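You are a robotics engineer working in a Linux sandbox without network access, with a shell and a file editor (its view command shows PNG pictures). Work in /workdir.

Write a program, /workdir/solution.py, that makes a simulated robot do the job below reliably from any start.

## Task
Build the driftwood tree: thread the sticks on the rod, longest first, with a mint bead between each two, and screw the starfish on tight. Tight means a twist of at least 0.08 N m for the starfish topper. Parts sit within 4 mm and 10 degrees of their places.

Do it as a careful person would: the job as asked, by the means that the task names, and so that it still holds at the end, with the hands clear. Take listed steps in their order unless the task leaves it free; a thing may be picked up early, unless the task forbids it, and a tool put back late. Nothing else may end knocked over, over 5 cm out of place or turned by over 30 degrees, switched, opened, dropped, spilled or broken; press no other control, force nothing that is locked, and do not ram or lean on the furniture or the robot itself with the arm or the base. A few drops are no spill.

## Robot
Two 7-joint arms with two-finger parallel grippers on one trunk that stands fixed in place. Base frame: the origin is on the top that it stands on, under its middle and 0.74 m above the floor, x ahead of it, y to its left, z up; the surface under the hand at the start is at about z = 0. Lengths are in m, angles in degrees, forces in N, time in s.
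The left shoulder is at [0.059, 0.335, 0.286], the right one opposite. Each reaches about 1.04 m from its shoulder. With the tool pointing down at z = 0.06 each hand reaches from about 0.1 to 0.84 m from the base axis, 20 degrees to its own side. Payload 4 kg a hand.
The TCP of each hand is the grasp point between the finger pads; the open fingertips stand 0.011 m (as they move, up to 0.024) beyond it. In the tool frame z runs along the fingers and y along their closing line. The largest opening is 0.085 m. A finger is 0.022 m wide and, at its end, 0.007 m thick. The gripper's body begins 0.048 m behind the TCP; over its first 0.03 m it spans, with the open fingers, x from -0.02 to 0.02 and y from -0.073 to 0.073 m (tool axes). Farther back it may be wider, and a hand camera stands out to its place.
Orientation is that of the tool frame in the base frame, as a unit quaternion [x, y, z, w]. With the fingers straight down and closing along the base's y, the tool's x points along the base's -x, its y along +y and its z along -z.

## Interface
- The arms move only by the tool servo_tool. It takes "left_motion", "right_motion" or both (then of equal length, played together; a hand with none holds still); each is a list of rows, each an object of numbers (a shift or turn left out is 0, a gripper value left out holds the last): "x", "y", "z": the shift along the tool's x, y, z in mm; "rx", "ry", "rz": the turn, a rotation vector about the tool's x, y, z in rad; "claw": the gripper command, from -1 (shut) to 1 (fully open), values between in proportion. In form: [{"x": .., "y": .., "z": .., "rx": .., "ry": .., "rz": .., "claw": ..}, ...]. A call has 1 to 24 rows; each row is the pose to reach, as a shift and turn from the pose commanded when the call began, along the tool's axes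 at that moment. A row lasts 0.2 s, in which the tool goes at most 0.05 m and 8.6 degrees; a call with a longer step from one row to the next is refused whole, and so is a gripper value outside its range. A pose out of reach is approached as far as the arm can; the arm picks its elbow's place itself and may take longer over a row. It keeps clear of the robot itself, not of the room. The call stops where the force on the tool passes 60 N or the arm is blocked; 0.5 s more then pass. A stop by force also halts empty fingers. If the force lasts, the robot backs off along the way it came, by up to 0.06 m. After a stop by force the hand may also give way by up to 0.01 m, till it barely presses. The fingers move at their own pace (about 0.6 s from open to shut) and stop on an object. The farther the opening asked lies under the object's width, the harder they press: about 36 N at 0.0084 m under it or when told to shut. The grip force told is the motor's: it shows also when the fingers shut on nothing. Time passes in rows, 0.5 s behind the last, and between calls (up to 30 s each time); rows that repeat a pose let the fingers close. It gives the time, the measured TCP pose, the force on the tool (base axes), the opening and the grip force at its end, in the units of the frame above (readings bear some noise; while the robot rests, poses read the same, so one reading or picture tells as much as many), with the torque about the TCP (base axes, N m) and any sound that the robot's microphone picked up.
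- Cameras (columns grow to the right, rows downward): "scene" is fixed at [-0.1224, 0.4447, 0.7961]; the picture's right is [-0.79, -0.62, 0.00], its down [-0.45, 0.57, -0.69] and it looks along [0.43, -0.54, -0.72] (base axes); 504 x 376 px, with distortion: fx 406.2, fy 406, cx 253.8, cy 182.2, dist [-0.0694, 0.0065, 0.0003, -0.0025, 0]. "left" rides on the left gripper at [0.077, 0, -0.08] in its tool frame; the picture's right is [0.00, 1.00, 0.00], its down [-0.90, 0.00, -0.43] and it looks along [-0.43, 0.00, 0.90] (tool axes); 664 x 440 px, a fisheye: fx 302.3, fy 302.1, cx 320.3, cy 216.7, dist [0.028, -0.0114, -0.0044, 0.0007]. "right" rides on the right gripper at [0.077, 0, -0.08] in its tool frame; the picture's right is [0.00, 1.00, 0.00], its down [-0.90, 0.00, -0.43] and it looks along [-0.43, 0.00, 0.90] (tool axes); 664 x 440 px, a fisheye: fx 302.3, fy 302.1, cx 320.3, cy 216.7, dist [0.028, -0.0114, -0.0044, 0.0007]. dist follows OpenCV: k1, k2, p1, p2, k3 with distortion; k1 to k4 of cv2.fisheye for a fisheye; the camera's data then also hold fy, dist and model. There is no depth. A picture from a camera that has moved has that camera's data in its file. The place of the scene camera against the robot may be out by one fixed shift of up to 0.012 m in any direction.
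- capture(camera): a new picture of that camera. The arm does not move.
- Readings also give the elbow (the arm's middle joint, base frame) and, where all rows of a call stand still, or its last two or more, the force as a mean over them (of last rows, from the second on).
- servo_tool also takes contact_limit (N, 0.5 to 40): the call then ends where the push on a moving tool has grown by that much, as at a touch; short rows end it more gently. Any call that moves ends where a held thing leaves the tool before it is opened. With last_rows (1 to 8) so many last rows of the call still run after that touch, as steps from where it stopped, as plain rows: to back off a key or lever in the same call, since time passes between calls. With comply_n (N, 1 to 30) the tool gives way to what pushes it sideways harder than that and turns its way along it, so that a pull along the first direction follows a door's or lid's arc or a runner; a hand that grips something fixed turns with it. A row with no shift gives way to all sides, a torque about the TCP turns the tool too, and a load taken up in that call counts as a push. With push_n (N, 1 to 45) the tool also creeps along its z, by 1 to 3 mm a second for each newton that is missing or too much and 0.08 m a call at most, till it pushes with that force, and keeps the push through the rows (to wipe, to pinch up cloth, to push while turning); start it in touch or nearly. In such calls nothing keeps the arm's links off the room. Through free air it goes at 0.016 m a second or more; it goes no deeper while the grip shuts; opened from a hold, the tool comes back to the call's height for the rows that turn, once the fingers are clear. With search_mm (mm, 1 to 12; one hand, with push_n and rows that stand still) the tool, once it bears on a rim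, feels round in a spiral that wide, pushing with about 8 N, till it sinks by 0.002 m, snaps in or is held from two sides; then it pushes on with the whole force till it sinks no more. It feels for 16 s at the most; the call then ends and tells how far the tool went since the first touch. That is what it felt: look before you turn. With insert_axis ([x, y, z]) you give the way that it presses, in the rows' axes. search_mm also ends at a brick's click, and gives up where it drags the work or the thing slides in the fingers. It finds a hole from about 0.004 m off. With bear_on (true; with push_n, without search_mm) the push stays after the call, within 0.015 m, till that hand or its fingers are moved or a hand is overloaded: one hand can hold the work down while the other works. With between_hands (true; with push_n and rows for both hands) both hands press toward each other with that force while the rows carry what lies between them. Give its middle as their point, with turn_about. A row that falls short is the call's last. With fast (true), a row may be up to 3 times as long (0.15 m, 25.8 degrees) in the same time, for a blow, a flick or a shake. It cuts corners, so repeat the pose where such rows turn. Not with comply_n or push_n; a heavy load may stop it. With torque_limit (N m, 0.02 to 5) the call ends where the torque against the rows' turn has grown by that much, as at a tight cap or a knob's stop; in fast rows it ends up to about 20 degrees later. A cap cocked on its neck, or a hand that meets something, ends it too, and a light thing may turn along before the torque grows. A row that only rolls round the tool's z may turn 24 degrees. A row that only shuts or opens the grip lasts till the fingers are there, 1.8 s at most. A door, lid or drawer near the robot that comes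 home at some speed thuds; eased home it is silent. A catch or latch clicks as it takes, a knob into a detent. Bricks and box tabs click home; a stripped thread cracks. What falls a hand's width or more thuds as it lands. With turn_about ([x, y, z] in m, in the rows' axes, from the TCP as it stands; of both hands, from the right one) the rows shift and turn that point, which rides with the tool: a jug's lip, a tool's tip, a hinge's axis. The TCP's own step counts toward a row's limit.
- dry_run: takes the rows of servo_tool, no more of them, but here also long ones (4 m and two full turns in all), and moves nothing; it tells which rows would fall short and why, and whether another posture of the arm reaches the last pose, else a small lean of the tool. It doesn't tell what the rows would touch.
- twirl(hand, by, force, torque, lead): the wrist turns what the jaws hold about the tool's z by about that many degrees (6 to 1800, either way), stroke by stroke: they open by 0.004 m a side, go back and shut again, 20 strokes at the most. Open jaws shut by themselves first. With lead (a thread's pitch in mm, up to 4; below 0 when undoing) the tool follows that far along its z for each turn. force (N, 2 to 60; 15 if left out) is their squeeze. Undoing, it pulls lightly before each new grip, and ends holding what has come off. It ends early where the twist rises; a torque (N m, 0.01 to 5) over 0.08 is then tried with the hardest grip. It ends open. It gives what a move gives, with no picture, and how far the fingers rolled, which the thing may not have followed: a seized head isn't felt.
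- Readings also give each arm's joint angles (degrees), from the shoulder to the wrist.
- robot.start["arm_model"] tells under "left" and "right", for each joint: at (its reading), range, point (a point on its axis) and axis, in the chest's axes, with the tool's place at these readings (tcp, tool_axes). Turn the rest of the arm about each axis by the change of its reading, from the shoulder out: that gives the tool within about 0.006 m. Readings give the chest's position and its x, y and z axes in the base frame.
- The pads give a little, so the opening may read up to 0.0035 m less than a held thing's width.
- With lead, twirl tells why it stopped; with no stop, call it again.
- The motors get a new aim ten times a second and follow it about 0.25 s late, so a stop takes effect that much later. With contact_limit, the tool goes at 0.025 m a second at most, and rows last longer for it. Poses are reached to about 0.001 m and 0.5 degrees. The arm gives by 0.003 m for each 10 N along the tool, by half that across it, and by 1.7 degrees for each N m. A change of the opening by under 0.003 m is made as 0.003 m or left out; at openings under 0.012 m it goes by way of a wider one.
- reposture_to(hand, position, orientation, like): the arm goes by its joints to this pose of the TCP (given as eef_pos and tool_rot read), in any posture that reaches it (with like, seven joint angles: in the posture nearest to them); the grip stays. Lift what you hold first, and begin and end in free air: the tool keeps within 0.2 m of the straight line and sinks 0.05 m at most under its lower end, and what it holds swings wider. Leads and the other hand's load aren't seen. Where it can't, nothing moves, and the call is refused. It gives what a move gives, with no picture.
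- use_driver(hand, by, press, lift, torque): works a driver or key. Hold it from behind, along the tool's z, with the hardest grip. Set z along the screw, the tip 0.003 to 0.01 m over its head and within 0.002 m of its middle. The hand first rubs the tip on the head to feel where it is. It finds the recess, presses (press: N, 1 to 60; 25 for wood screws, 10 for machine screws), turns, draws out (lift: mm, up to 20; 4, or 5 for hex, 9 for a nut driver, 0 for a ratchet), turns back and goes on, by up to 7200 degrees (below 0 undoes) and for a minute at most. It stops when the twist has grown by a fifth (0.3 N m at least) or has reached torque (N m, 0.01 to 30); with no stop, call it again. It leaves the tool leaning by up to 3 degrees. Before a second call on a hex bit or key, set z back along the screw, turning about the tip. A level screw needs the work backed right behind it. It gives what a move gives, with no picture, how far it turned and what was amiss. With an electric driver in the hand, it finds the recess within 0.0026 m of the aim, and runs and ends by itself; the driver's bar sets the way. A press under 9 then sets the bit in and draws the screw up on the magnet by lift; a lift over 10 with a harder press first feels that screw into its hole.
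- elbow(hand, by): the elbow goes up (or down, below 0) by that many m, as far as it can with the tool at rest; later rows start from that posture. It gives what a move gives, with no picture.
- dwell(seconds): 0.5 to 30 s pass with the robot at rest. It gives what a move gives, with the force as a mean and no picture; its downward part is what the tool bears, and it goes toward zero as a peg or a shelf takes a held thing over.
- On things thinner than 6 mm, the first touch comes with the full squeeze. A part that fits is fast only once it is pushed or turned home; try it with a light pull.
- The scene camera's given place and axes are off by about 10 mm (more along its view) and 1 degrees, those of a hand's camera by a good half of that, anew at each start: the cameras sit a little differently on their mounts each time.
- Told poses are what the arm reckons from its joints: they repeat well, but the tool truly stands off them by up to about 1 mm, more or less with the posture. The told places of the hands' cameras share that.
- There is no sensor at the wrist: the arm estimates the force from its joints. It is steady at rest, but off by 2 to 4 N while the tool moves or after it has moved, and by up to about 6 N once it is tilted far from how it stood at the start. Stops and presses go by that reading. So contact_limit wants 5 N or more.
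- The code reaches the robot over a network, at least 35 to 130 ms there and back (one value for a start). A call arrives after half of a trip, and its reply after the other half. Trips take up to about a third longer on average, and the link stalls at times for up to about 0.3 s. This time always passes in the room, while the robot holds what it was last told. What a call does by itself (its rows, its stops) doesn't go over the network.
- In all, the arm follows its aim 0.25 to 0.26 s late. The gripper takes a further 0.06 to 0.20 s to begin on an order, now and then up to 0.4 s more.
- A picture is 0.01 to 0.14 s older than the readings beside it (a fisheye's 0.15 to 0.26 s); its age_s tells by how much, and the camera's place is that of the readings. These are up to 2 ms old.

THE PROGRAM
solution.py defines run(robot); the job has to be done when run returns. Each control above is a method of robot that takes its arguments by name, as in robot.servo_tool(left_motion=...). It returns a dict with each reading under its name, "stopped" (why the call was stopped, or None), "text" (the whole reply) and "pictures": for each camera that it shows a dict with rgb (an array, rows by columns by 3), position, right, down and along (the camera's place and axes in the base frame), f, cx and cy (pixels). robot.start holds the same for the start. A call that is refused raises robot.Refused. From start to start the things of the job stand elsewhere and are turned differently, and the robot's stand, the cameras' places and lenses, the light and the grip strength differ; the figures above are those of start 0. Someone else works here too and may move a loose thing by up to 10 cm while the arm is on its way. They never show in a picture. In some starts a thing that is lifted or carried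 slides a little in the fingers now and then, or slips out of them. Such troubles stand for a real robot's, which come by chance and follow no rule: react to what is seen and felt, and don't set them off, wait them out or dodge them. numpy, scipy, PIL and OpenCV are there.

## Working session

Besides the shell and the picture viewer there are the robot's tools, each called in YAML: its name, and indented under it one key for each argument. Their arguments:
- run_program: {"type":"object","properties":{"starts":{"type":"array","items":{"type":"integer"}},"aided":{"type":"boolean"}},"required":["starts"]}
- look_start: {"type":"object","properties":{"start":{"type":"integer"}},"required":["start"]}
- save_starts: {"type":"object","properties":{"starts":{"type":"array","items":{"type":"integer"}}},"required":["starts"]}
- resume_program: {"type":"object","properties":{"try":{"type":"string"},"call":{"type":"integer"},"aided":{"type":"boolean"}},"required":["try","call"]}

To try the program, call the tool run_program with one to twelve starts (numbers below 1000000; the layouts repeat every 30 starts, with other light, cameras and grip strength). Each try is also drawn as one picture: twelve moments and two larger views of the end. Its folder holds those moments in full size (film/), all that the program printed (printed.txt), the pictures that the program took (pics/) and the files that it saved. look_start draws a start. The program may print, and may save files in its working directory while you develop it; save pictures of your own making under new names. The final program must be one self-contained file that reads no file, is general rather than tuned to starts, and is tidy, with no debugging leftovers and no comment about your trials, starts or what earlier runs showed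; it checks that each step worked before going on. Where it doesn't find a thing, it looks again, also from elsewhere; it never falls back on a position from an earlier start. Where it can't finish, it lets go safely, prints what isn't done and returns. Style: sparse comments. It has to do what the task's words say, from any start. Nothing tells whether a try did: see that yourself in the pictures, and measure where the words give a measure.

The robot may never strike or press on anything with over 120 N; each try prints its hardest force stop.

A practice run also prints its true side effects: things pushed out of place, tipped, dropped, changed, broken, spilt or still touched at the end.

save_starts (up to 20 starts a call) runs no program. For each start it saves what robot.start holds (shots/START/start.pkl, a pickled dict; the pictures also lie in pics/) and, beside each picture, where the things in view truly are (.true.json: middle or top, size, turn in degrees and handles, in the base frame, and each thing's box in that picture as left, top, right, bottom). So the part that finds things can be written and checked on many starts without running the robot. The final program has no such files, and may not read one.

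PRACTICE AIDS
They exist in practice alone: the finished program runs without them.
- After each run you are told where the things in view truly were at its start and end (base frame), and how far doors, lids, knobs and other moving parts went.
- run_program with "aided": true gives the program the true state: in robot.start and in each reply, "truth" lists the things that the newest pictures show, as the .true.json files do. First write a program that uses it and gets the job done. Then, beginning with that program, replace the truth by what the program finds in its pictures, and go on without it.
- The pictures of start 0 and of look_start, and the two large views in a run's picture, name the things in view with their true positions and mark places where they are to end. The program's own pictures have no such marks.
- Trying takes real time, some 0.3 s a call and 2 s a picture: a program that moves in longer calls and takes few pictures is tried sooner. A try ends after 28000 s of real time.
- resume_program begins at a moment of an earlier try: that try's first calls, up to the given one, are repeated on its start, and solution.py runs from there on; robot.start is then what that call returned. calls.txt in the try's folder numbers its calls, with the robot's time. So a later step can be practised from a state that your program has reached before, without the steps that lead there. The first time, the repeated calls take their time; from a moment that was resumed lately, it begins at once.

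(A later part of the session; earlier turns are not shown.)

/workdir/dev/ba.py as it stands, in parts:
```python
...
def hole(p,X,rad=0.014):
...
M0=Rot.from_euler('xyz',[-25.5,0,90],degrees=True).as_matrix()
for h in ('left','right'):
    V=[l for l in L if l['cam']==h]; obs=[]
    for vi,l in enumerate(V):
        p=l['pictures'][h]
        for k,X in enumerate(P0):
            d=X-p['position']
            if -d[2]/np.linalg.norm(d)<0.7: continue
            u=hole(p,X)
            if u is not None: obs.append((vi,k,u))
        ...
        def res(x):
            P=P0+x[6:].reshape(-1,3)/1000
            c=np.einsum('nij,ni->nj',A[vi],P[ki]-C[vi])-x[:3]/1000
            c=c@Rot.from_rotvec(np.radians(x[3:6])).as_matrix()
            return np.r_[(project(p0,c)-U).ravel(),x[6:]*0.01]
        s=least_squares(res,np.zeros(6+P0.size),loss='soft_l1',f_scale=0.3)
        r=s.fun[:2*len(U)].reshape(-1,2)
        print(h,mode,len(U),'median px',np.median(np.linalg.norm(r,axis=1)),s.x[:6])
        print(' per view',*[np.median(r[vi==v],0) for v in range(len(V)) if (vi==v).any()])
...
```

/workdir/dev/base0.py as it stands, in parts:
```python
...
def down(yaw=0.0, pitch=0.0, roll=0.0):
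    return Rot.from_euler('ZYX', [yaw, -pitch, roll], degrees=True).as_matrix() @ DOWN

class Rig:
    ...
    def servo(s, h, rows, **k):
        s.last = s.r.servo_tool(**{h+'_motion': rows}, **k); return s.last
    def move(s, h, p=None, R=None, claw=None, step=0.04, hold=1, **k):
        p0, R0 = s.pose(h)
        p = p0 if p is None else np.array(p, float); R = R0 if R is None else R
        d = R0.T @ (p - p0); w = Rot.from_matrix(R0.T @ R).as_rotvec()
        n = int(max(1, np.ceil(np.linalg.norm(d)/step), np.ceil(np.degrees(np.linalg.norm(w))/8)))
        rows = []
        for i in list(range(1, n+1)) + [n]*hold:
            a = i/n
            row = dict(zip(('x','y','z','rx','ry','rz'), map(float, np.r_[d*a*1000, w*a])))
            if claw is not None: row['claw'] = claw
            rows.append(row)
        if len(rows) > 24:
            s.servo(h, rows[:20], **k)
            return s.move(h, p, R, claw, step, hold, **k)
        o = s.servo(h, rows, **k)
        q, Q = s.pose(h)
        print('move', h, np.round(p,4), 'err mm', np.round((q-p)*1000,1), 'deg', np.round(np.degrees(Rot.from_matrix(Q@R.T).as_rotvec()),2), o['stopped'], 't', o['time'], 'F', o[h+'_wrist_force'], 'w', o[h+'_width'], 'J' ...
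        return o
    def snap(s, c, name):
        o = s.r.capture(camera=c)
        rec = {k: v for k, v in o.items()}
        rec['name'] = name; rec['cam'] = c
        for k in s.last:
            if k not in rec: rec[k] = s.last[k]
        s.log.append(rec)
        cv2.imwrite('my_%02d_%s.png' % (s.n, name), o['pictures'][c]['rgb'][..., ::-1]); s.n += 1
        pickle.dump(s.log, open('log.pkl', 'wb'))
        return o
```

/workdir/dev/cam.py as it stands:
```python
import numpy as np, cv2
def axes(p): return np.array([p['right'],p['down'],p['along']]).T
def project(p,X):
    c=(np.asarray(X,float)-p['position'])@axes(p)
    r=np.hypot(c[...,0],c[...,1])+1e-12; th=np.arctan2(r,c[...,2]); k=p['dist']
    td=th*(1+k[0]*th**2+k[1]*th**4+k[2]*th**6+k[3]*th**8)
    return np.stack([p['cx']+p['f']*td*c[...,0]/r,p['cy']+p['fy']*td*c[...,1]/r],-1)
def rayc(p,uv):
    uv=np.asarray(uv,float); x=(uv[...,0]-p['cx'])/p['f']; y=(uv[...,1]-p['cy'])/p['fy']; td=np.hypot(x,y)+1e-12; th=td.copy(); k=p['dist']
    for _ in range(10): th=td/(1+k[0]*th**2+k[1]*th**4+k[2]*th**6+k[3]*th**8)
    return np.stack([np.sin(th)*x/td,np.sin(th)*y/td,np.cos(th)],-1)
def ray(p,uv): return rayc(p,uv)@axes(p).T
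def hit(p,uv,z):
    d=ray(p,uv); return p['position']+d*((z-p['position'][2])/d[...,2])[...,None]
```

```bash
cd /workdir; python3 - <<'EOF'
s=open('dev/ba.py').read()
s=s.replace("for h in ('left','right'):\n    V=[l for l in L if l['cam']==h]; obs=[]","for h,it in [(a,b) for a in ('left','right') for b in range(3)]:\n    if it==0: X0=np.zeros(6)\n    V=[l for l in L if l['cam']==h]; obs=[]")
s=s.replace("        p=l['pictures'][h]\n","        p=dict(l['pictures'][h]); A=axes(p); p['position']=p['position']+A@X0[:3]/1000; A=A@Rot.from_rotvec(np.radians(X0[3:6])).as_matrix(); p['right'],p['down'],p['along']=A.T\n")
s=s.replace("u=hole(p,X)","u=hole(p,X,0.014 if it==0 else 0.004)").replace("<0.7: continue","<0.78: continue")
s=s.replace("        print(h,mode,","        if mode=='cam': X0=s.x[:6]\n        if it<2: continue\n        print(h,mode,").replace("x[6:]*0.01","x[6:]*0.05")
open('dev/ba.py','w').write(s)
EOF
python3 dev/ba.py runs/012_start20
```

```text
left cam 43 median px 0.3377947161842719 [ 6.61  0.53 -9.27 -0.2  -0.09  0.01]
 per view [ 0.33 -0.01] [-0.14 -0.7 ] [-1.47  0.15] [-0.03  0.  ] [-0.06  0.16] [-0.52  0.16] [ 0.73 -0.31] [0.34 0.07] [-0.14 -0.09] [-0.03 -0.14] [0.28 0.55] [-0.64 -0.26] [ 0.26 -0.23] [0.12 0.31] [-0.23 -0.05]
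[[ 293.    245.     25.      0.     -0.27   -0.11   -1.74    8.  ]
 [ 358.   -155.     28.      1.      0.04   -1.6    -0.86    7.  ]
 [ 237.   -185.     25.      0.      0.11   -2.19   -1.75    3.  ]
 [ 358.   -210.     28.      1.     -0.28   -0.03    1.5     3.  ]
 [ 409.    235.     25.      0.     -0.51   -0.53   -1.53    6.  ]
 [ 358.   -265.     28.      1.      0.      0.     -0.      0.  ]
 [ 216.    220.     25.      0.      0.19   -0.46   -0.37    3.  ]
 [ 413.   -180.     28.      1.     -0.78    0.34    2.13    3.  ]
 [ 298.   -205.     25.      0.     -0.3    -0.25    1.26    3.  ]
 [ 413.   -240.     28.      1.     -0.47   -1.06    0.66    1.  ]
 [ 348.    165.     25.      0.      0.26   -0.58   -1.03    6.  ]]
left tool 43 median px 0.41746655206991373 [ 6.9   0.26 -8.94 -0.2  -0.11 -0.08]
 per view [0.52 0.13] [-0.22 -0.57] [-1.57 -0.12] [0. 0.] [-0.22  0.12] [-0.45  0.8 ] [ 0.54 -0.15] [0.53 0.08] [ 0.06 -0.25] [-0.08 -0.11] [0.39 0.31] [-0.5   0.07] [ 0.06 -0.21] [ 0.27 -0.09] [-0.18  0.22]
right cam 70 median px 0.455153307943554 [  3.5    4.98 -10.47  -0.63   0.75   0.49]
 per view [0.1  0.09] [0.52 0.08] [-0.08  0.45] [-0.52 -0.2 ] [0.11 0.05] [0.39 0.06] [0.19 0.74] [-0.35 -1.16] [0.06 0.03] [-0.09 -0.11] [ 0.26 -0.12] [-0.38 -0.06] [-0.   -0.32] [0.23 0.59] [-1.76  0.54] [ 0.38 -0.33]
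[[ 293.    245.     25.      0.     -1.69    4.48   -6.63    3.  ]
 [ 358.   -155.     28.      1.     -0.12   -0.14    0.02   10.  ]
 [ 237.   -185.     25.      0.      0.86   -0.22    0.65    9.  ]
 [ 358.   -210.     28.      1.     -0.15   -0.29    0.21    6.  ]
 [ 409.    235.     25.      0.     -1.26    3.16   -4.83    3.  ]
 [ 358.   -265.     28.      1.     -0.22   -1.23   -1.29    5.  ]
 [ 216.    220.     25.      0.     -2.05    1.81   -3.77    5.  ]
 [ 413.   -180.     28.      1.     -0.45   -0.12    1.81    6.  ]
 [ 298.   -205.     25.      0.     -0.06   -0.27    0.45   10.  ]
 [ 413.   -240.     28.      1.      0.01   -0.47   -0.04    6.  ]
 [ 348.    165.     25.      0.     -0.39    0.27   -1.25    7.  ]]
right tool 70 median px 0.43236898874657037 [  3.45   4.8  -10.01  -0.65   0.72   0.54]
 per view [-0.05  0.14] [0.5  0.07] [0.06 0.19] [-0.21 -0.28] [0.1  0.11] [ 0.13 -0.12] [0.25 0.68] [-0.45 -1.04] [0.07 0.07] [-0.29 -0.06] [ 0.74 -0.02] [-0.22 -0.09] [-0.15 -0.06] [0.47 0.27] [-2.    0.31] [ 0.3  -0.56]
```

```bash
cd /workdir; cat > dev/ex10.py <<'EOF'
def camto(c,R): return np.array(c)-R@np.array([0.077,0,-0.08])
def run(robot):
    np.set_printoptions(suppress=True)
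    g = Rig(robot)
    T=robot.start['truth']
    bx,by,_=[t for t in T if 'foot' in t['name']][0]['centre']
    h='right'; R=down(-110,-10)
    g.move(h,[0.33,-0.22,0.33],R)
    g.move(h,camto([bx+0.04,by-0.215,0.15],R),R,hold=0); g.snap(h,'a')
    g.last=robot.dwell(seconds=1); g.snap(h,'a')
    g.last=robot.dwell(seconds=1); g.snap(h,'a')
    for ax in 'xyz':
        for d in (3,3,-3,-3,-3,3):
            v=R.T@np.eye(3)['xyz'.index(ax)]*d
            g.servo(h,[dict(zip('xyz',v))]*4); g.snap(h,'%s%+d'%(ax,d))
EOF
cd dev; cat base0.py kin0.py ex10.py > ../solution.py
```

```text
(no output)
```

run_program:
  starts: [20]
  aided: true

```text
start 20: the program ran to its end; ended at 34 s after 43 calls; force stops 0; side effects: none; picture: runs/013_start20/film.png
truly, at the start (base frame, m): driftwood stick middle [0.293, 0.245, 0.019], turned -88.0 degrees; mint barrel bead middle [0.358, -0.155, 0.02], turned -90.0 degrees; driftwood stick middle [0.237, -0.185, 0.019], turned -92.0 degrees; mint barrel bead middle [0.358, -0.21, 0.02], turned -90.0 degrees; driftwood stick middle [0.409, 0.235, 0.019], turned -93.0 degrees; mint barrel bead middle [0.358, -0.265, 0.02], turned -90.0 degrees; driftwood stick middle [0.216, 0.22, 0.019], turned 61.0 degrees; mint barrel bead middle [0.413, -0.18, 0.02], turned -90.0 degrees; driftwood stick middle [0.298, -0.205, 0.019], turned -86.0 degrees; mint barrel bead middle [0.413, -0.24, 0.02], turned -90.0 degrees; driftwood stick middle [0.348, 0.165, 0.019], turned 110.0 degrees; starfish topper middle [0.48, -0.122, 0.025], turned 79.0 degrees; driftwood tree leaflet middle [0.583, 0.026, 0.133], turned -90.0 degrees; slate tree foot middle [0.318, 0.03, 0.115], turned -90.0 degrees; driftwood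 project board middle [0.318, 0.03, 0.011], turned -90.0 degrees
truly, at the end (base frame, m): driftwood stick middle [0.293, 0.245, 0.019], turned -88.0 degrees; mint barrel bead middle [0.358, -0.155, 0.02], turned -90.0 degrees; driftwood stick middle [0.237, -0.185, 0.019], turned -92.0 degrees; mint barrel bead middle [0.358, -0.21, 0.02], turned -90.0 degrees; driftwood stick middle [0.409, 0.235, 0.019], turned -93.0 degrees; mint barrel bead middle [0.358, -0.265, 0.02], turned -90.0 degrees; driftwood stick middle [0.216, 0.22, 0.019], turned 61.0 degrees; mint barrel bead middle [0.413, -0.18, 0.02], turned -90.0 degrees; driftwood stick middle [0.298, -0.205, 0.019], turned -86.0 degrees; mint barrel bead middle [0.413, -0.24, 0.02], turned -90.0 degrees; driftwood stick middle [0.348, 0.165, 0.019], turned 110.0 degrees; starfish topper middle [0.48, -0.122, 0.025], turned 79.0 degrees; slate tree foot middle [0.318, 0.03, 0.115], turned -90.0 degrees; driftwood project board middle [0.318, 0.03, 0.011], turned -90.0 degrees; driftwood tree leaflet middle [0.583, 0.026, 0.133], turned -90.0 degrees
move right [ 0.33 -0.22  0.33] err mm [-0.3 -0.1  0. ] deg [-0.02  0.04 -0.03] None t 3.5 F [-0.7, 0.9, 1.7] w 0.0853 J [-13.8, -6.6, -23.3, 108.7, -11.8, 72.8, 63.7] []
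move right [ 0.3368 -0.2432  0.0578] err mm [ 0.9  0.2 -0.3] deg [0.   0.18 0.14] None t 5.5 F [0.1, 3.1, 2.6] w 0.0853 J [-6.8, 27.0, -18.6, 138.9, -2.3, 10.5, 62.8] []
```

```bash
cd /workdir; python3 - <<'EOF'
import sys; sys.argv=['','runs/013_start20']
exec(open('dev/ba.py').read().split('for h,it')[0])
X0=np.array([3.5,4.98,-10.47,-0.63,0.75,0.49]); h='right'
X=np.array([0.358,-0.21,0.028]); X2=np.array([0.358,-0.155,0.028])
for l in L:
    p=dict(l['pictures'][h]); A0=axes(p); C0=p['position']
    def fix(C,A):
        q=dict(p); q['position']=C+A@X0[:3]/1000; q['right'],q['down'],q['along']=(A@Rot.from_rotvec(np.radians(X0[3:6])).as_matrix()).T; return q
    q=fix(C0,A0); u=np.array([hole(q,X,0.004),hole(q,X2,0.004)])
    R=Rot.from_quat(l[h+'_tool_rot']).as_matrix(); q2=fix(l[h+'_eef_pos']+R@[0.077,0,-0.08],R@M0)
    q3=fix(l[h+'_eef_pos']+A0@M0.T@[0.077,0,-0.08],A0)
    print(l['name'],np.array(l[h+'_eef_pos'])*1000,(C0-A0@M0.T@[0.077,0,-0.08])*1000,*[(hit(k,u,0.028)-[X,X2]).mean(0)[:2]*1000 for k in (q,q2,q3)])
EOF
```

```text
a [ 337.7 -243.    57.5] [ 337.39 -243.62   57.41] [ 0.48 -1.06] [ 0.78 -0.43] [ 0.79 -0.43]
a [ 337.6 -243.2   57.9] [ 337.46 -243.74   57.64] [-0.42 -0.65] [-0.21 -0.09] [-0.29 -0.1 ]
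a [ 337.5 -243.2   57.9] [ 337.45 -243.74   57.64] [-0.43 -0.63] [-0.31 -0.07] [-0.38 -0.08]
x+3 [ 340.4 -243.2   58.1] [ 340.46 -243.55   57.84] [-0.48 -0.47] [-0.48 -0.1 ] [-0.56 -0.11]
x+3 [ 343.5 -243.2   58. ] [ 343.68 -243.73   57.53] [-0.2  -0.64] [-0.35 -0.08] [-0.41 -0.09]
x-3 [ 340.6 -243.7   58.1] [ 340.59 -244.15   57.54] [-0.6  -0.73] [-0.56 -0.24] [-0.62 -0.26]
x-3 [ 337.7 -243.5   57.8] [ 337.71 -243.97   57.44] [-0.52 -0.47] [-0.48  0.03] [-0.54  0.01]
x-3 [ 334.8 -243.8   57.7] [ 334.9  -244.15   57.24] [-0.3 -0.6] [-0.34 -0.23] [-0.4  -0.24]
x+3 [ 337.6 -243.3   57.8] [ 337.38 -243.86   57.24] [-0.53 -0.73] [-0.25 -0.14] [-0.33 -0.15]
y+3 [ 337.4 -240.3   57.5] [ 337.5  -240.88   57.45] [-0.38 -0.77] [-0.44 -0.17] [-0.48 -0.19]
y+3 [ 337.1 -237.5   57.6] [ 337.3  -237.97   57.25] [-0.33 -0.64] [-0.48 -0.16] [-0.54 -0.17]
y-3 [ 337.6 -240.3   57.6] [ 337.47 -240.68   57.17] [-0.41 -0.62] [-0.23 -0.2 ] [-0.29 -0.23]
y-3 [ 337.5 -243.2   57.7] [ 337.47 -243.74   57.24] [-0.37 -0.74] [-0.29 -0.16] [-0.35 -0.17]
y-3 [ 337.1 -246.7   57.5] [ 337.34 -247.27   57.16] [-0.37 -0.65] [-0.56 -0.04] [-0.63 -0.06]
y+3 [ 337.2 -243.7   57.6] [ 337.28 -244.07   57.36] [-0.47 -0.58] [-0.49 -0.18] [-0.56 -0.2 ]
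z+3 [ 337.1 -243.6   61. ] [ 336.99 -243.84   60.64] [-0.41 -0.42] [-0.24 -0.15] [-0.31 -0.16]
z+3 [ 337.1 -243.6   64. ] [ 337.09 -244.13   63.44] [-0.31 -0.7 ] [-0.24 -0.14] [-0.32 -0.15]
z-3 [ 337.  -243.7   60.4] [ 337.06 -244.14   60.05] [-0.28 -0.72] [-0.28 -0.24] [-0.35 -0.26]
z-3 [ 337.2 -243.7   57.6] [ 337.26 -244.17   57.25] [-0.38 -0.66] [-0.38 -0.16] [-0.45 -0.18]
z-3 [ 337.4 -243.8   54.5] [ 337.63 -244.08   54.25] [-0.13 -0.59] [-0.3  -0.28] [-0.36 -0.3 ]
z+3 [ 337.1 -243.7   57.4] [ 337.06 -244.15   57.35] [-0.51 -0.82] [-0.4  -0.36] [-0.47 -0.37]
```

```bash
cd /workdir/dev; cat base0.py kin0.py ex9.py | sed "s/^        print('move'/        if o['stopped'] or np.abs(q-p).max()>0.003: print('move'/; s/^        o = s.r.capture/        s.last = s.r.dwell(seconds=0.6); o = s.r.capture/" > ../solution.py
```

```text
(no output)
```

run_program:
  starts: [18]
  aided: true

```text
start 18: the program ran to its end; ended at 126 s after 117 calls; force stops 0; side effects: none; picture: runs/014_start18/film.png
truly, at the start (base frame, m): driftwood stick middle [0.243, 0.245, 0.019], turned -88.0 degrees; mint barrel bead middle [0.308, -0.155, 0.02], turned -90.0 degrees; driftwood stick middle [0.187, -0.185, 0.019], turned -92.0 degrees; mint barrel bead middle [0.308, -0.21, 0.02], turned -90.0 degrees; driftwood stick middle [0.349, 0.227, 0.019], turned -90.0 degrees; mint barrel bead middle [0.308, -0.265, 0.02], turned -90.0 degrees; driftwood stick middle [0.183, 0.23, 0.019], turned -87.0 degrees; mint barrel bead middle [0.363, -0.18, 0.02], turned -90.0 degrees; driftwood stick middle [0.257, -0.196, 0.019], turned -106.0 degrees; mint barrel bead middle [0.363, -0.24, 0.02], turned -90.0 degrees; driftwood stick middle [0.301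, 0.18, 0.019], turned -93.0 degrees; starfish topper middle [0.427, 0.076, 0.027], turned -100.0 degrees; driftwood tree leaflet middle [0.528, 0.03, 0.133], turned -90.0 degrees; slate tree foot middle [0.268, 0.03, 0.115], turned -90.0 degrees; driftwood project board middle [0.268, 0.03, 0.011], turned -90.0 degrees
truly, at the end (base frame, m): driftwood stick middle [0.243, 0.245, 0.019], turned -88.0 degrees; mint barrel bead middle [0.308, -0.155, 0.02], turned -90.0 degrees; driftwood stick middle [0.187, -0.185, 0.019], turned -92.0 degrees; mint barrel bead middle [0.308, -0.21, 0.02], turned -90.0 degrees; driftwood stick middle [0.349, 0.227, 0.019], turned -90.0 degrees; mint barrel bead middle [0.308, -0.265, 0.02], turned -90.0 degrees; driftwood stick middle [0.183, 0.23, 0.019], turned -87.0 degrees; mint barrel bead middle [0.363, -0.18, 0.02], turned -90.0 degrees; driftwood stick middle [0.257, -0.196, 0.019], turned -106.0 degrees; mint barrel bead middle [0.363, -0.24, 0.02], turned -90.0 degrees; driftwood stick middle [0.301, 0.18, 0.019], turned -93.0 degrees; starfish topper middle [0.427, 0.076, 0.027], turned -100.0 degrees
```

```bash
cd /workdir; python3 dev/ba.py runs/014_start18
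```

```text
left cam 43 median px 0.1970741886096665 [3.9  0.69 5.99 0.45 0.21 0.71]
 per view [-0.18  0.14] [ 0.06 -0.03] [0.07 0.05] [ 0.03 -0.01] [-0.07  0.05] [-0.42  0.2 ] [ 0.25 -0.04] [0.02 0.08] [ 0.11 -0.08] [-0.07  0.16] [-0.27 -0.11] [-0.27  0.2 ] [-0.02 -0.06] [0.08 0.  ] [ 0.32 -0.21]
[[ 243.    245.     25.      0.     -1.2    -0.08   -0.42    9.  ]
 [ 308.   -155.     28.      1.     -1.02   -0.26    0.18    6.  ]
 [ 187.   -185.     25.      0.     -0.7    -2.1    -2.      3.  ]
 [ 308.   -210.     28.      1.     -1.14   -0.46    0.08    3.  ]
 [ 349.    227.     25.      0.     -2.07   -0.18   -0.13    6.  ]
 [ 308.   -265.     28.      1.      0.     -0.      0.      0.  ]
 [ 183.    230.     25.      0.     -1.42   -0.25   -0.16    3.  ]
 [ 363.   -180.     28.      1.     -1.51    0.29    1.02    3.  ]
 [ 257.   -196.     25.      0.     -1.     -1.68   -1.61    3.  ]
 [ 363.   -240.     28.      1.     -0.      0.      0.      0.  ]
 [ 301.    180.     25.      0.     -1.2    -0.41   -0.51    7.  ]]
left tool 43 median px 0.18942446431294963 [3.79 0.07 6.86 0.44 0.28 0.71]
 per view [-0.38  0.12] [ 0.16 -0.24] [-0.03 -0.42] [-0.13  0.01] [0.03 0.31] [-0.53 -0.18] [ 0.17 -0.01] [0.28 0.16] [-0.38  0.22] [ 0.11 -0.13] [ 0.02 -0.17] [ 0.03 -0.05] [0.1  0.07] [-0.01 -0.06] [-0.08  0.12]
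right cam 59 median px 0.20350606000107915 [-6.81 -3.84 -2.51 -0.08  0.   -0.06]
 per view [ 0.12 -0.11] [0.27 0.27] [-0.07 -0.  ] [0.01 0.05] [0.36 0.01] [0.   0.35] [-0.05 -0.01] [-0.26 -0.04] [-0.17 -0.07] [0.32 0.07] [ 0.03 -0.07] [-0.03  0.51] [ 0.05 -0.09] [ 0.05 -0.16] [-0.23  0.02]
[[ 243.    245.     25.      0.     -0.17   -0.16   -1.51    3.  ]
 [ 308.   -155.     28.      1.      0.21   -0.73   -0.5     9.  ]
 [ 187.   -185.     25.      0.      1.42   -0.78   -0.46    7.  ]
 [ 308.   -210.     28.      1.      0.3    -0.38    0.12    6.  ]
 [ 349.    227.     25.      0.     -1.4    -0.96   -0.15    3.  ]
 [ 308.   -265.     28.      1.      0.45   -0.31    0.19    1.  ]
 [ 183.    230.     25.      0.     -0.28   -0.49   -1.13    3.  ]
 [ 363.   -180.     28.      1.      0.14   -0.56   -0.14    6.  ]
 [ 257.   -196.     25.      0.      0.46   -0.62   -0.37   10.  ]
 [ 363.   -240.     28.      1.      0.47   -0.7    -0.86    5.  ]
 [ 301.    180.     25.      0.     -0.2    -0.65   -0.81    6.  ]]
right tool 59 median px 0.21144117551567734 [-7.05 -4.33 -2.4  -0.17  0.04 -0.01]
 per view [-0.03  0.09] [0.16 0.12] [-0.05 -0.07] [-0.    0.03] [ 0.09 -0.15] [0.18 0.27] [ 0.08 -0.08] [-0.09  0.04] [-0.15 -0.  ] [-0.08 -0.02] [0.08 0.11] [-0.38 -0.37] [-0.25  0.32] [ 0.09 -0.21] [0.57 0.23]
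```

```bash
cd /workdir; ls; ls dev runs; cat dev/base0.py; cat dev/kin0.py; cat dev/cam.py
```

```text
dev
pics
runs
shots
solution.py
start0
view
dev:
ba.py
base0.py
cam.py
ex1.py
ex10.py
ex2.py
ex3.py
ex4.py
ex5.py
ex6.py
ex7.py
ex8.py
ex9.py
kin0.py
mont.py

runs:
003_start18
004_start5
005_start5
006_start5
007_start5
008_start5
009_start5
010_start5
011_start5
012_start20
013_start20
014_start18
import numpy as np, cv2, pickle
from scipy.spatial.transform import Rotation as Rot

DOWN = np.diag([-1.0, 1.0, -1.0])
def down(yaw=0.0, pitch=0.0, roll=0.0):
    return Rot.from_euler('ZYX', [yaw, -pitch, roll], degrees=True).as_matrix() @ DOWN

class Rig:
    def __init__(s, robot):
        s.r = robot; s.last = robot.start; s.log = []; s.n = 0
    def pose(s, h):
        return np.array(s.last[h+'_eef_pos']), Rot.from_quat(s.last[h+'_tool_rot']).as_matrix()
    def servo(s, h, rows, **k):
        s.last = s.r.servo_tool(**{h+'_motion': rows}, **k); return s.last
    def move(s, h, p=None, R=None, claw=None, step=0.04, hold=1, **k):
        p0, R0 = s.pose(h)
        p = p0 if p is None else np.array(p, float); R = R0 if R is None else R
        d = R0.T @ (p - p0); w = Rot.from_matrix(R0.T @ R).as_rotvec()
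        n = int(max(1, np.ceil(np.linalg.norm(d)/step), np.ceil(np.degrees(np.linalg.norm(w))/8)))
        rows = []
        for i in list(range(1, n+1)) + [n]*hold:
            a = i/n
            row = dict(zip(('x','y','z','rx','ry','rz'), map(float, np.r_[d*a*1000, w*a])))
            if claw is not None: row['claw'] = claw
            rows.append(row)
        if len(rows) > 24:
            s.servo(h, rows[:20], **k)
            return s.move(h, p, R, claw, step, hold, **k)
        o = s.servo(h, rows, **k)
        q, Q = s.pose(h)
        print('move', h, np.round(p,4), 'err mm', np.round((q-p)*1000,1), 'deg', np.round(np.degrees(Rot.from_matrix(Q@R.T).as_rotvec()),2), o['stopped'], 't', o['time'], 'F', o[h+'_wrist_force'], 'w', o[h+'_width'], 'J', o[h+'_joint angles'], list(o.get('pictures',{})))
        return o
    def snap(s, c, name):
        o = s.r.capture(camera=c)
        rec = {k: v for k, v in o.items()}
        rec['name'] = name; rec['cam'] = c
        for k in s.last:
            if k not in rec: rec[k] = s.last[k]
        s.log.append(rec)
        cv2.imwrite('my_%02d_%s.png' % (s.n, name), o['pictures'][c]['rgb'][..., ::-1]); s.n += 1
        pickle.dump(s.log, open('log.pkl', 'wb'))
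        return o
UP_ARM, FOREARM, HAND = 0.4208, 0.3143, 0.3095
def rz(a): c,s=np.cos(a),np.sin(a); return np.array([[c,-s,0],[s,c,0],[0,0,1.]])
def ry(a): c,s=np.cos(a),np.sin(a); return np.array([[c,0,s],[0,1.,0],[-s,0,c]])
def ik(h, p, R, sw=0.0):
    s = 1 if h=='left' else -1
    S = np.array([0.06, 0.33*s, 0.2858]); W = np.array(p) - HAND*R[:,2]
    d = np.linalg.norm(W-S); u=(W-S)/d
    a = (UP_ARM**2 - FOREARM**2 + d*d)/(2*d); r = np.sqrt(UP_ARM**2-a*a)
    v = np.array([0,0,1.])-u*u[2]; v/=np.linalg.norm(v); w = np.cross(v,u)*s
    sw=np.radians(sw)
    E = S + a*u + r*(np.cos(sw)*v+np.sin(sw)*w)
    e=(E-S)/UP_ARM
    q1=np.arctan2(e[1],e[0]); q2=np.arccos(e[2]); M=rz(q1)@ry(q2)
    f=M.T@(W-E)/FOREARM
    q3=np.arctan2(f[1],f[0]); q4=np.arccos(f[2]); M=M@rz(q3)@ry(q4)
    t=M.T@R@rz(np.pi)
    q5=np.arctan2(t[1,2],t[0,2]); q6=np.arccos(t[2,2]); q7=np.arctan2(t[2,1],-t[2,0])
    if abs(q5)>np.pi/2:
        q5-=np.sign(q5)*np.pi; q6=-q6; q7-=np.sign(q7)*np.pi
    return np.degrees([-s*q1,q2,s*q3,q4,s*q5,q6,s*q7]), E
def rep(g,h,p,R,sw=0):
    q,E=ik(h,p,R,sw)
    try:
        o=g.last=g.r.reposture_to(hand=h,position=[float(x) for x in p],orientation=Rot.from_matrix(R).as_quat().tolist(),like=q.tolist())
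    except g.r.Refused as e:
        print('REFUSED',p,np.round(q),e); return
    a,Q=g.pose(h)
    print('rep',h,p,'want',np.round(q),np.round(E,3),'got',np.round(o[h+'_joint angles']),o[h+'_elbow'],np.round((a-p)*1000,1),o['stopped'],'t',o['time'])
import numpy as np, cv2
def axes(p): return np.array([p['right'],p['down'],p['along']]).T
def project(p,X):
    c=(np.asarray(X,float)-p['position'])@axes(p)
    r=np.hypot(c[...,0],c[...,1])+1e-12; th=np.arctan2(r,c[...,2]); k=p['dist']
    td=th*(1+k[0]*th**2+k[1]*th**4+k[2]*th**6+k[3]*th**8)
    return np.stack([p['cx']+p['f']*td*c[...,0]/r,p['cy']+p['fy']*td*c[...,1]/r],-1)
def rayc(p,uv):
    uv=np.asarray(uv,float); x=(uv[...,0]-p['cx'])/p['f']; y=(uv[...,1]-p['cy'])/p['fy']; td=np.hypot(x,y)+1e-12; th=td.copy(); k=p['dist']
    for _ in range(10): th=td/(1+k[0]*th**2+k[1]*th**4+k[2]*th**6+k[3]*th**8)
    return np.stack([np.sin(th)*x/td,np.sin(th)*y/td,np.cos(th)],-1)
def ray(p,uv): return rayc(p,uv)@axes(p).T
def hit(p,uv,z):
    d=ray(p,uv); return p['position']+d*((z-p['position'][2])/d[...,2])[...,None]
```

```bash
cd /workdir; cat dev/ba.py; cat dev/mont.py; cat shots/5/pics/*scene*.true.json | head -c 5000
```

```text
import sys; sys.path.insert(0,'dev')
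from cam import *; import pickle, json
from scipy.optimize import least_squares
from scipy.spatial.transform import Rotation as Rot
np.set_printoptions(suppress=True,precision=2,linewidth=160)
L=pickle.load(open(sys.argv[1]+'/log.pkl','rb'))
T={tuple(t['centre']):t for l in L for t in l['truth'] if 'stick' in t['name'] or 'bead' in t['name']}
P0=np.array([[k[0],k[1],t['foot_top_z'][1]] for k,t in T.items()]); isb=np.array(['bead' in t['name'] for t in T.values()])
def hole(p,X,rad=0.014):
    s=0.00025; n=int((rad+0.008)/s); a=np.arange(-n,n+1)*s
    G=X+np.stack([*np.meshgrid(a,a),np.zeros((len(a),)*2)],-1)
    uv=project(p,G).astype(np.float32)
    if uv[...,0].min()<30 or uv[...,0].max()>620 or uv[...,1].min()<0 or uv[n,n,1]>245: return None
    g=cv2.remap(p['rgb'][...,1].astype(np.float32),uv[...,0],uv[...,1],cv2.INTER_CUBIC)
    k=np.hypot(*np.mgrid[-26:27,-26:27])*s
    t=np.clip((k-0.004)/0.0006,-1,1); m=(k<0.006)&(k>0.002); t=(t-t[m].mean())*m; t/=np.abs(t).sum()
    r=cv2.filter2D(g,-1,t)[27:-27,27:-27]
    i,j=np.unravel_index(r.argmax(),r.shape)
    if r[i,j]<15 or min(i,j)<1 or max(i,j)>r.shape[0]-2: return None
    di=(r[i-1,j]-r[i+1,j])/(2*(r[i-1,j]+r[i+1,j]-2*r[i,j])); dj=(r[i,j-1]-r[i,j+1])/(2*(r[i,j-1]+r[i,j+1]-2*r[i,j]))
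    return project(p,G[i+27,j+27]+[dj*s,di*s,0])
M0=Rot.from_euler('xyz',[-25.5,0,90],degrees=True).as_matrix()
for h,it in [(a,b) for a in ('left','right') for b in range(3)]:
    if it==0: X0=np.zeros(6)
    V=[l for l in L if l['cam']==h]; obs=[]
    for vi,l in enumerate(V):
        p=dict(l['pictures'][h]); A=axes(p); p['position']=p['position']+A@X0[:3]/1000; A=A@Rot.from_rotvec(np.radians(X0[3:6])).as_matrix(); p['right'],p['down'],p['along']=A.T
        for k,X in enumerate(P0):
            d=X-p['position']
            if -d[2]/np.linalg.norm(d)<0.78: continue
            u=hole(p,X,0.014 if it==0 else 0.004)
            if u is not None: obs.append((vi,k,u))
    vi=np.array([o[0] for o in obs]); ki=np.array([o[1] for o in obs]); U=np.array([o[2] for o in obs])
    p0=dict(V[0]['pictures'][h]); p0.update(position=np.zeros(3),right=[1,0,0],down=[0,1,0],along=[0,0,1])
    for mode in ('cam','tool'):
        if mode=='cam': C=np.array([l['pictures'][h]['position'] for l in V]); A=np.array([axes(l['pictures'][h]) for l in V])
        else:
            R=Rot.from_quat([l[h+'_tool_rot'] for l in V]).as_matrix(); C=np.array([l[h+'_eef_pos'] for l in V])+R@[0.077,0,-0.08]; A=R@M0
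        def res(x):
            P=P0+x[6:].reshape(-1,3)/1000
            c=np.einsum('nij,ni->nj',A[vi],P[ki]-C[vi])-x[:3]/1000
            c=c@Rot.from_rotvec(np.radians(x[3:6])).as_matrix()
            return np.r_[(project(p0,c)-U).ravel(),x[6:]*0.05]
        s=least_squares(res,np.zeros(6+P0.size),loss='soft_l1',f_scale=0.3)
        r=s.fun[:2*len(U)].reshape(-1,2)
        if mode=='cam': X0=s.x[:6]
        if it<2: continue
        print(h,mode,len(U),'median px',np.median(np.linalg.norm(r,axis=1)),s.x[:6])
        print(' per view',*[np.median(r[vi==v],0) for v in range(len(V)) if (vi==v).any()])
        if mode=='cam': print(np.c_[P0*1000,isb,s.x[6:].reshape(-1,3),np.bincount(ki,minlength=len(P0))])
import sys
from PIL import Image
def mont(files, cols, out='/workdir/view/a.png', crop=None, scale=1):
    ims=[Image.open(f).convert('RGB') for f in files]
    if crop: ims=[i.crop(crop) for i in ims]
    if scale!=1: ims=[i.resize((int(i.width*scale),int(i.height*scale)),Image.BICUBIC) for i in ims]
    w=max(i.width for i in ims);h=max(i.height for i in ims)
    rows=(len(ims)+cols-1)//cols
    m=Image.new('RGB',(w*cols,h*rows))
    for k,i in enumerate(ims): m.paste(i,(w*(k%cols),h*(k//cols)))
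    m.save(out)
if __name__=='__main__':
    import argparse
    p=argparse.ArgumentParser();p.add_argument('f',nargs='+');p.add_argument('-c',type=int,default=2);p.add_argument('-s',type=float,default=1);p.add_argument('-k',default=None);p.add_argument('-o',default='/workdir/view/a.png')
    a=p.parse_args()
    mont(a.f,a.c,a.o,tuple(map(int,a.k.split(','))) if a.k else None,a.s)
{"time_s": 0.0, "things": [{"name": "driftwood stick", "centre": [0.243, 0.245, 0.019], "size": [0.19, 0.024, 0.013], "yaw": -88.0, "tilt": 0, "foot_top_z": [0.012, 0.025], "box": [135, 199, 210, 219]}, {"name": "mint barrel bead", "centre": [0.308, -0.155, 0.02], "size": [0.023, 0.022, 0.016], "yaw": -90.0, "tilt": 0, "foot_top_z": [0.012, 0.028], "box": [319, 161, 328, 171]}, {"name": "driftwood stick", "centre": [0.187, -0.185, 0.019], "size": [0.165, 0.027, 0.013], "yaw": -92.0, "tilt": 0, "foot_top_z": [0.012, 0.025], "box": [311, 201, 377, 216]}, {"name": "mint barrel bead", "centre": [0.308, -0.21, 0.02], "size": [0.023, 0.022, 0.016], "yaw": -90.0, "tilt": 0, "foot_top_z": [0.012, 0.028], "box": [339, 159, 348, 168]}, {"name": "driftwood stick", "centre": [0.359, 0.235, 0.019], "size": [0.14, 0.026, 0.013], "yaw": -93.0, "tilt": 0, "foot_top_z": [0.012, 0.025], "box": [148, 160, 201, 173]}, {"name": "mint barrel bead", "centre": [0.308, -0.265, 0.02], "size": [0.023, 0.022, 0.016], "yaw": -90.0, "tilt": 0, "foot_top_z": [0.012, 0.028], "box": [360, 157, 368, 166]}, {"name": "driftwood stick", "centre": [0.183, 0.23, 0.019], "size": [0.115, 0.025, 0.013], "yaw": -87.0, "tilt": 0, "foot_top_z": [0.012, 0.025], "box": [155, 222, 202, 239]}, {"name": "mint barrel bead", "centre": [0.363, -0.18, 0.02], "size": [0.023, 0.022, 0.016], "yaw": -90.0, "tilt": 0, "foot_top_z": [0.012, 0.028], "box":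 [324, 142, 333, 151]}, {"name": "driftwood stick", "centre": [0.248, -0.205, 0.019], "size": [0.09, 0.025, 0.013], "yaw": -86.0, "tilt": 0, "foot_top_z": [0.012, 0.025], "box": [329, 178, 364, 193]}, {"name": "mint barrel bead", "centre": [0.363, -0.24, 0.02], "size": [0.023, 0.022, 0.016], "yaw": -90.0, "tilt": 0, "foot_top_z": [0.012, 0.028], "box": [346, 140, 354, 148]}, {"name": "driftwood stick", "centre": [0.301, 0.18, 0.019], "size": [0.065, 0.024, 0.013], "yaw": -93.0, "tilt": 0, "foot_top_z": [0.012, 0.025], "box": [183, 179, 209, 189]}, {"name": "starfish topper", "centre": [0.319, -0.062, 0.044], "size": [0.054, 0.016, 0.064], "yaw": 3.0, "tilt": 0, "foot_top_z": [0.012, 0.076], "box": [284, 152, 292, 172]}, {"name": "driftwood tree leaflet", "centre": [0.522, 0.022, 0.133], "size": [0.42, 0.193, 0.265], "yaw": -88.0, "tilt": 0, "foot_top_z": [0.0, 0.265], "box": [151, 16, 329, 149]}, {"name": "slate tree foot", "centre": [0.268, 0.03, 0.115], "size": [0.11, 0.11, 0.206], "yaw": -90.0, "tilt": 0, "foot_top_z": [0.012, 0.218], "box": [231, 153, 280, 212]}, {"name": "driftwood project board", "centre": [0.268, 0.03, 0.011], "size": [0.68, 0.26, 0.021], "yaw": -90.0, "tilt": 0, "foot_top_z": [0.0, 0.021], "box": [124, 132, 395, 256]}]}
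```

View /workdir/start0/pics/000_scene.png

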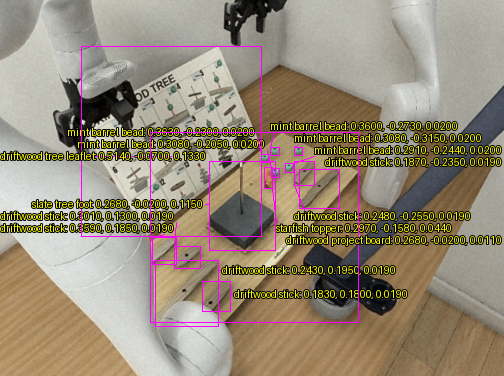

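```bash
cd /workdir; ls runs/004_start5 runs/006_start5 runs/007_start5 runs/014_start18 | tr '\n' ' '; python3 dev/mont.py $(ls runs/014_start18/my_0[0-3]*.png) -c 2 -o view/a.png; cat dev/ex10.py
```

```text
runs/004_start5: calls.txt film film.png log.pkl my_00_overL.png my_01_overR.png my_02_leaf1.png my_03_leaf2.png my_04_leaf3.png my_05_leaf4.png my_06_beads.png my_07_beads2.png my_08_stick.png my_09_star.png my_10_rod.png my_11_rod2.png my_12_rod3.png my_13_shut.png my_14_scene.png pics printed.txt solution.py  runs/006_start5: calls.txt film film.png log.pkl my_00_side.png my_01_front.png my_02_frontopen.png my_03_rod28.png my_04_star28.png my_05_bead25.png my_06_bead25b.png my_07_bead25c.png my_08_held.png my_09_held2.png my_10_in.png my_11_dropped.png pics printed.txt solution.py  runs/007_start5: calls.txt film film.png log.pkl my_00_above.png my_01_at.png my_02_shut.png my_03_over.png my_04_over.png my_05_on.png my_06_t0.png my_07_end.png pics printed.txt solution.py  runs/014_start18: calls.txt film film.png log.pkl my_00_overL.png my_01_overR.png my_02_rod.png my_03_rod.png my_04_rod.png my_05_rod.png my_06_rod.png my_07_rod.png my_08_rod.png my_09_rod.png my_10_rod.png my_11_rod.png my_12_parts.png my_13_parts.png my_14_parts.png my_15_parts.png my_16_parts.png my_17_parts.png my_18_parts.png my_19_rod.png my_20_rod.png my_21_rod.png my_22_rod.png my_23_rod.png my_24_rod.png my_25_rod.png my_26_rod.png my_27_rod.png my_28_rod.png my_29_parts.png my_30_parts.png my_31_parts.png my_32_parts.png my_33_parts.png my_34_parts.png my_35_parts.png pics printed.txt solution.py def camto(c,R): return np.array(c)-R@np.array([0.077,0,-0.08])
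def run(robot):
    np.set_printoptions(suppress=True)
    g = Rig(robot)
    T=robot.start['truth']
    bx,by,_=[t for t in T if 'foot' in t['name']][0]['centre']
    h='right'; R=down(-110,-10)
    g.move(h,[0.33,-0.22,0.33],R)
    g.move(h,camto([bx+0.04,by-0.215,0.15],R),R,hold=0); g.snap(h,'a')
    g.last=robot.dwell(seconds=1); g.snap(h,'a')
    g.last=robot.dwell(seconds=1); g.snap(h,'a')
    for ax in 'xyz':
        for d in (3,3,-3,-3,-3,3):
            v=R.T@np.eye(3)['xyz'.index(ax)]*d
            g.servo(h,[dict(zip('xyz',v))]*4); g.snap(h,'%s%+d'%(ax,d))
```

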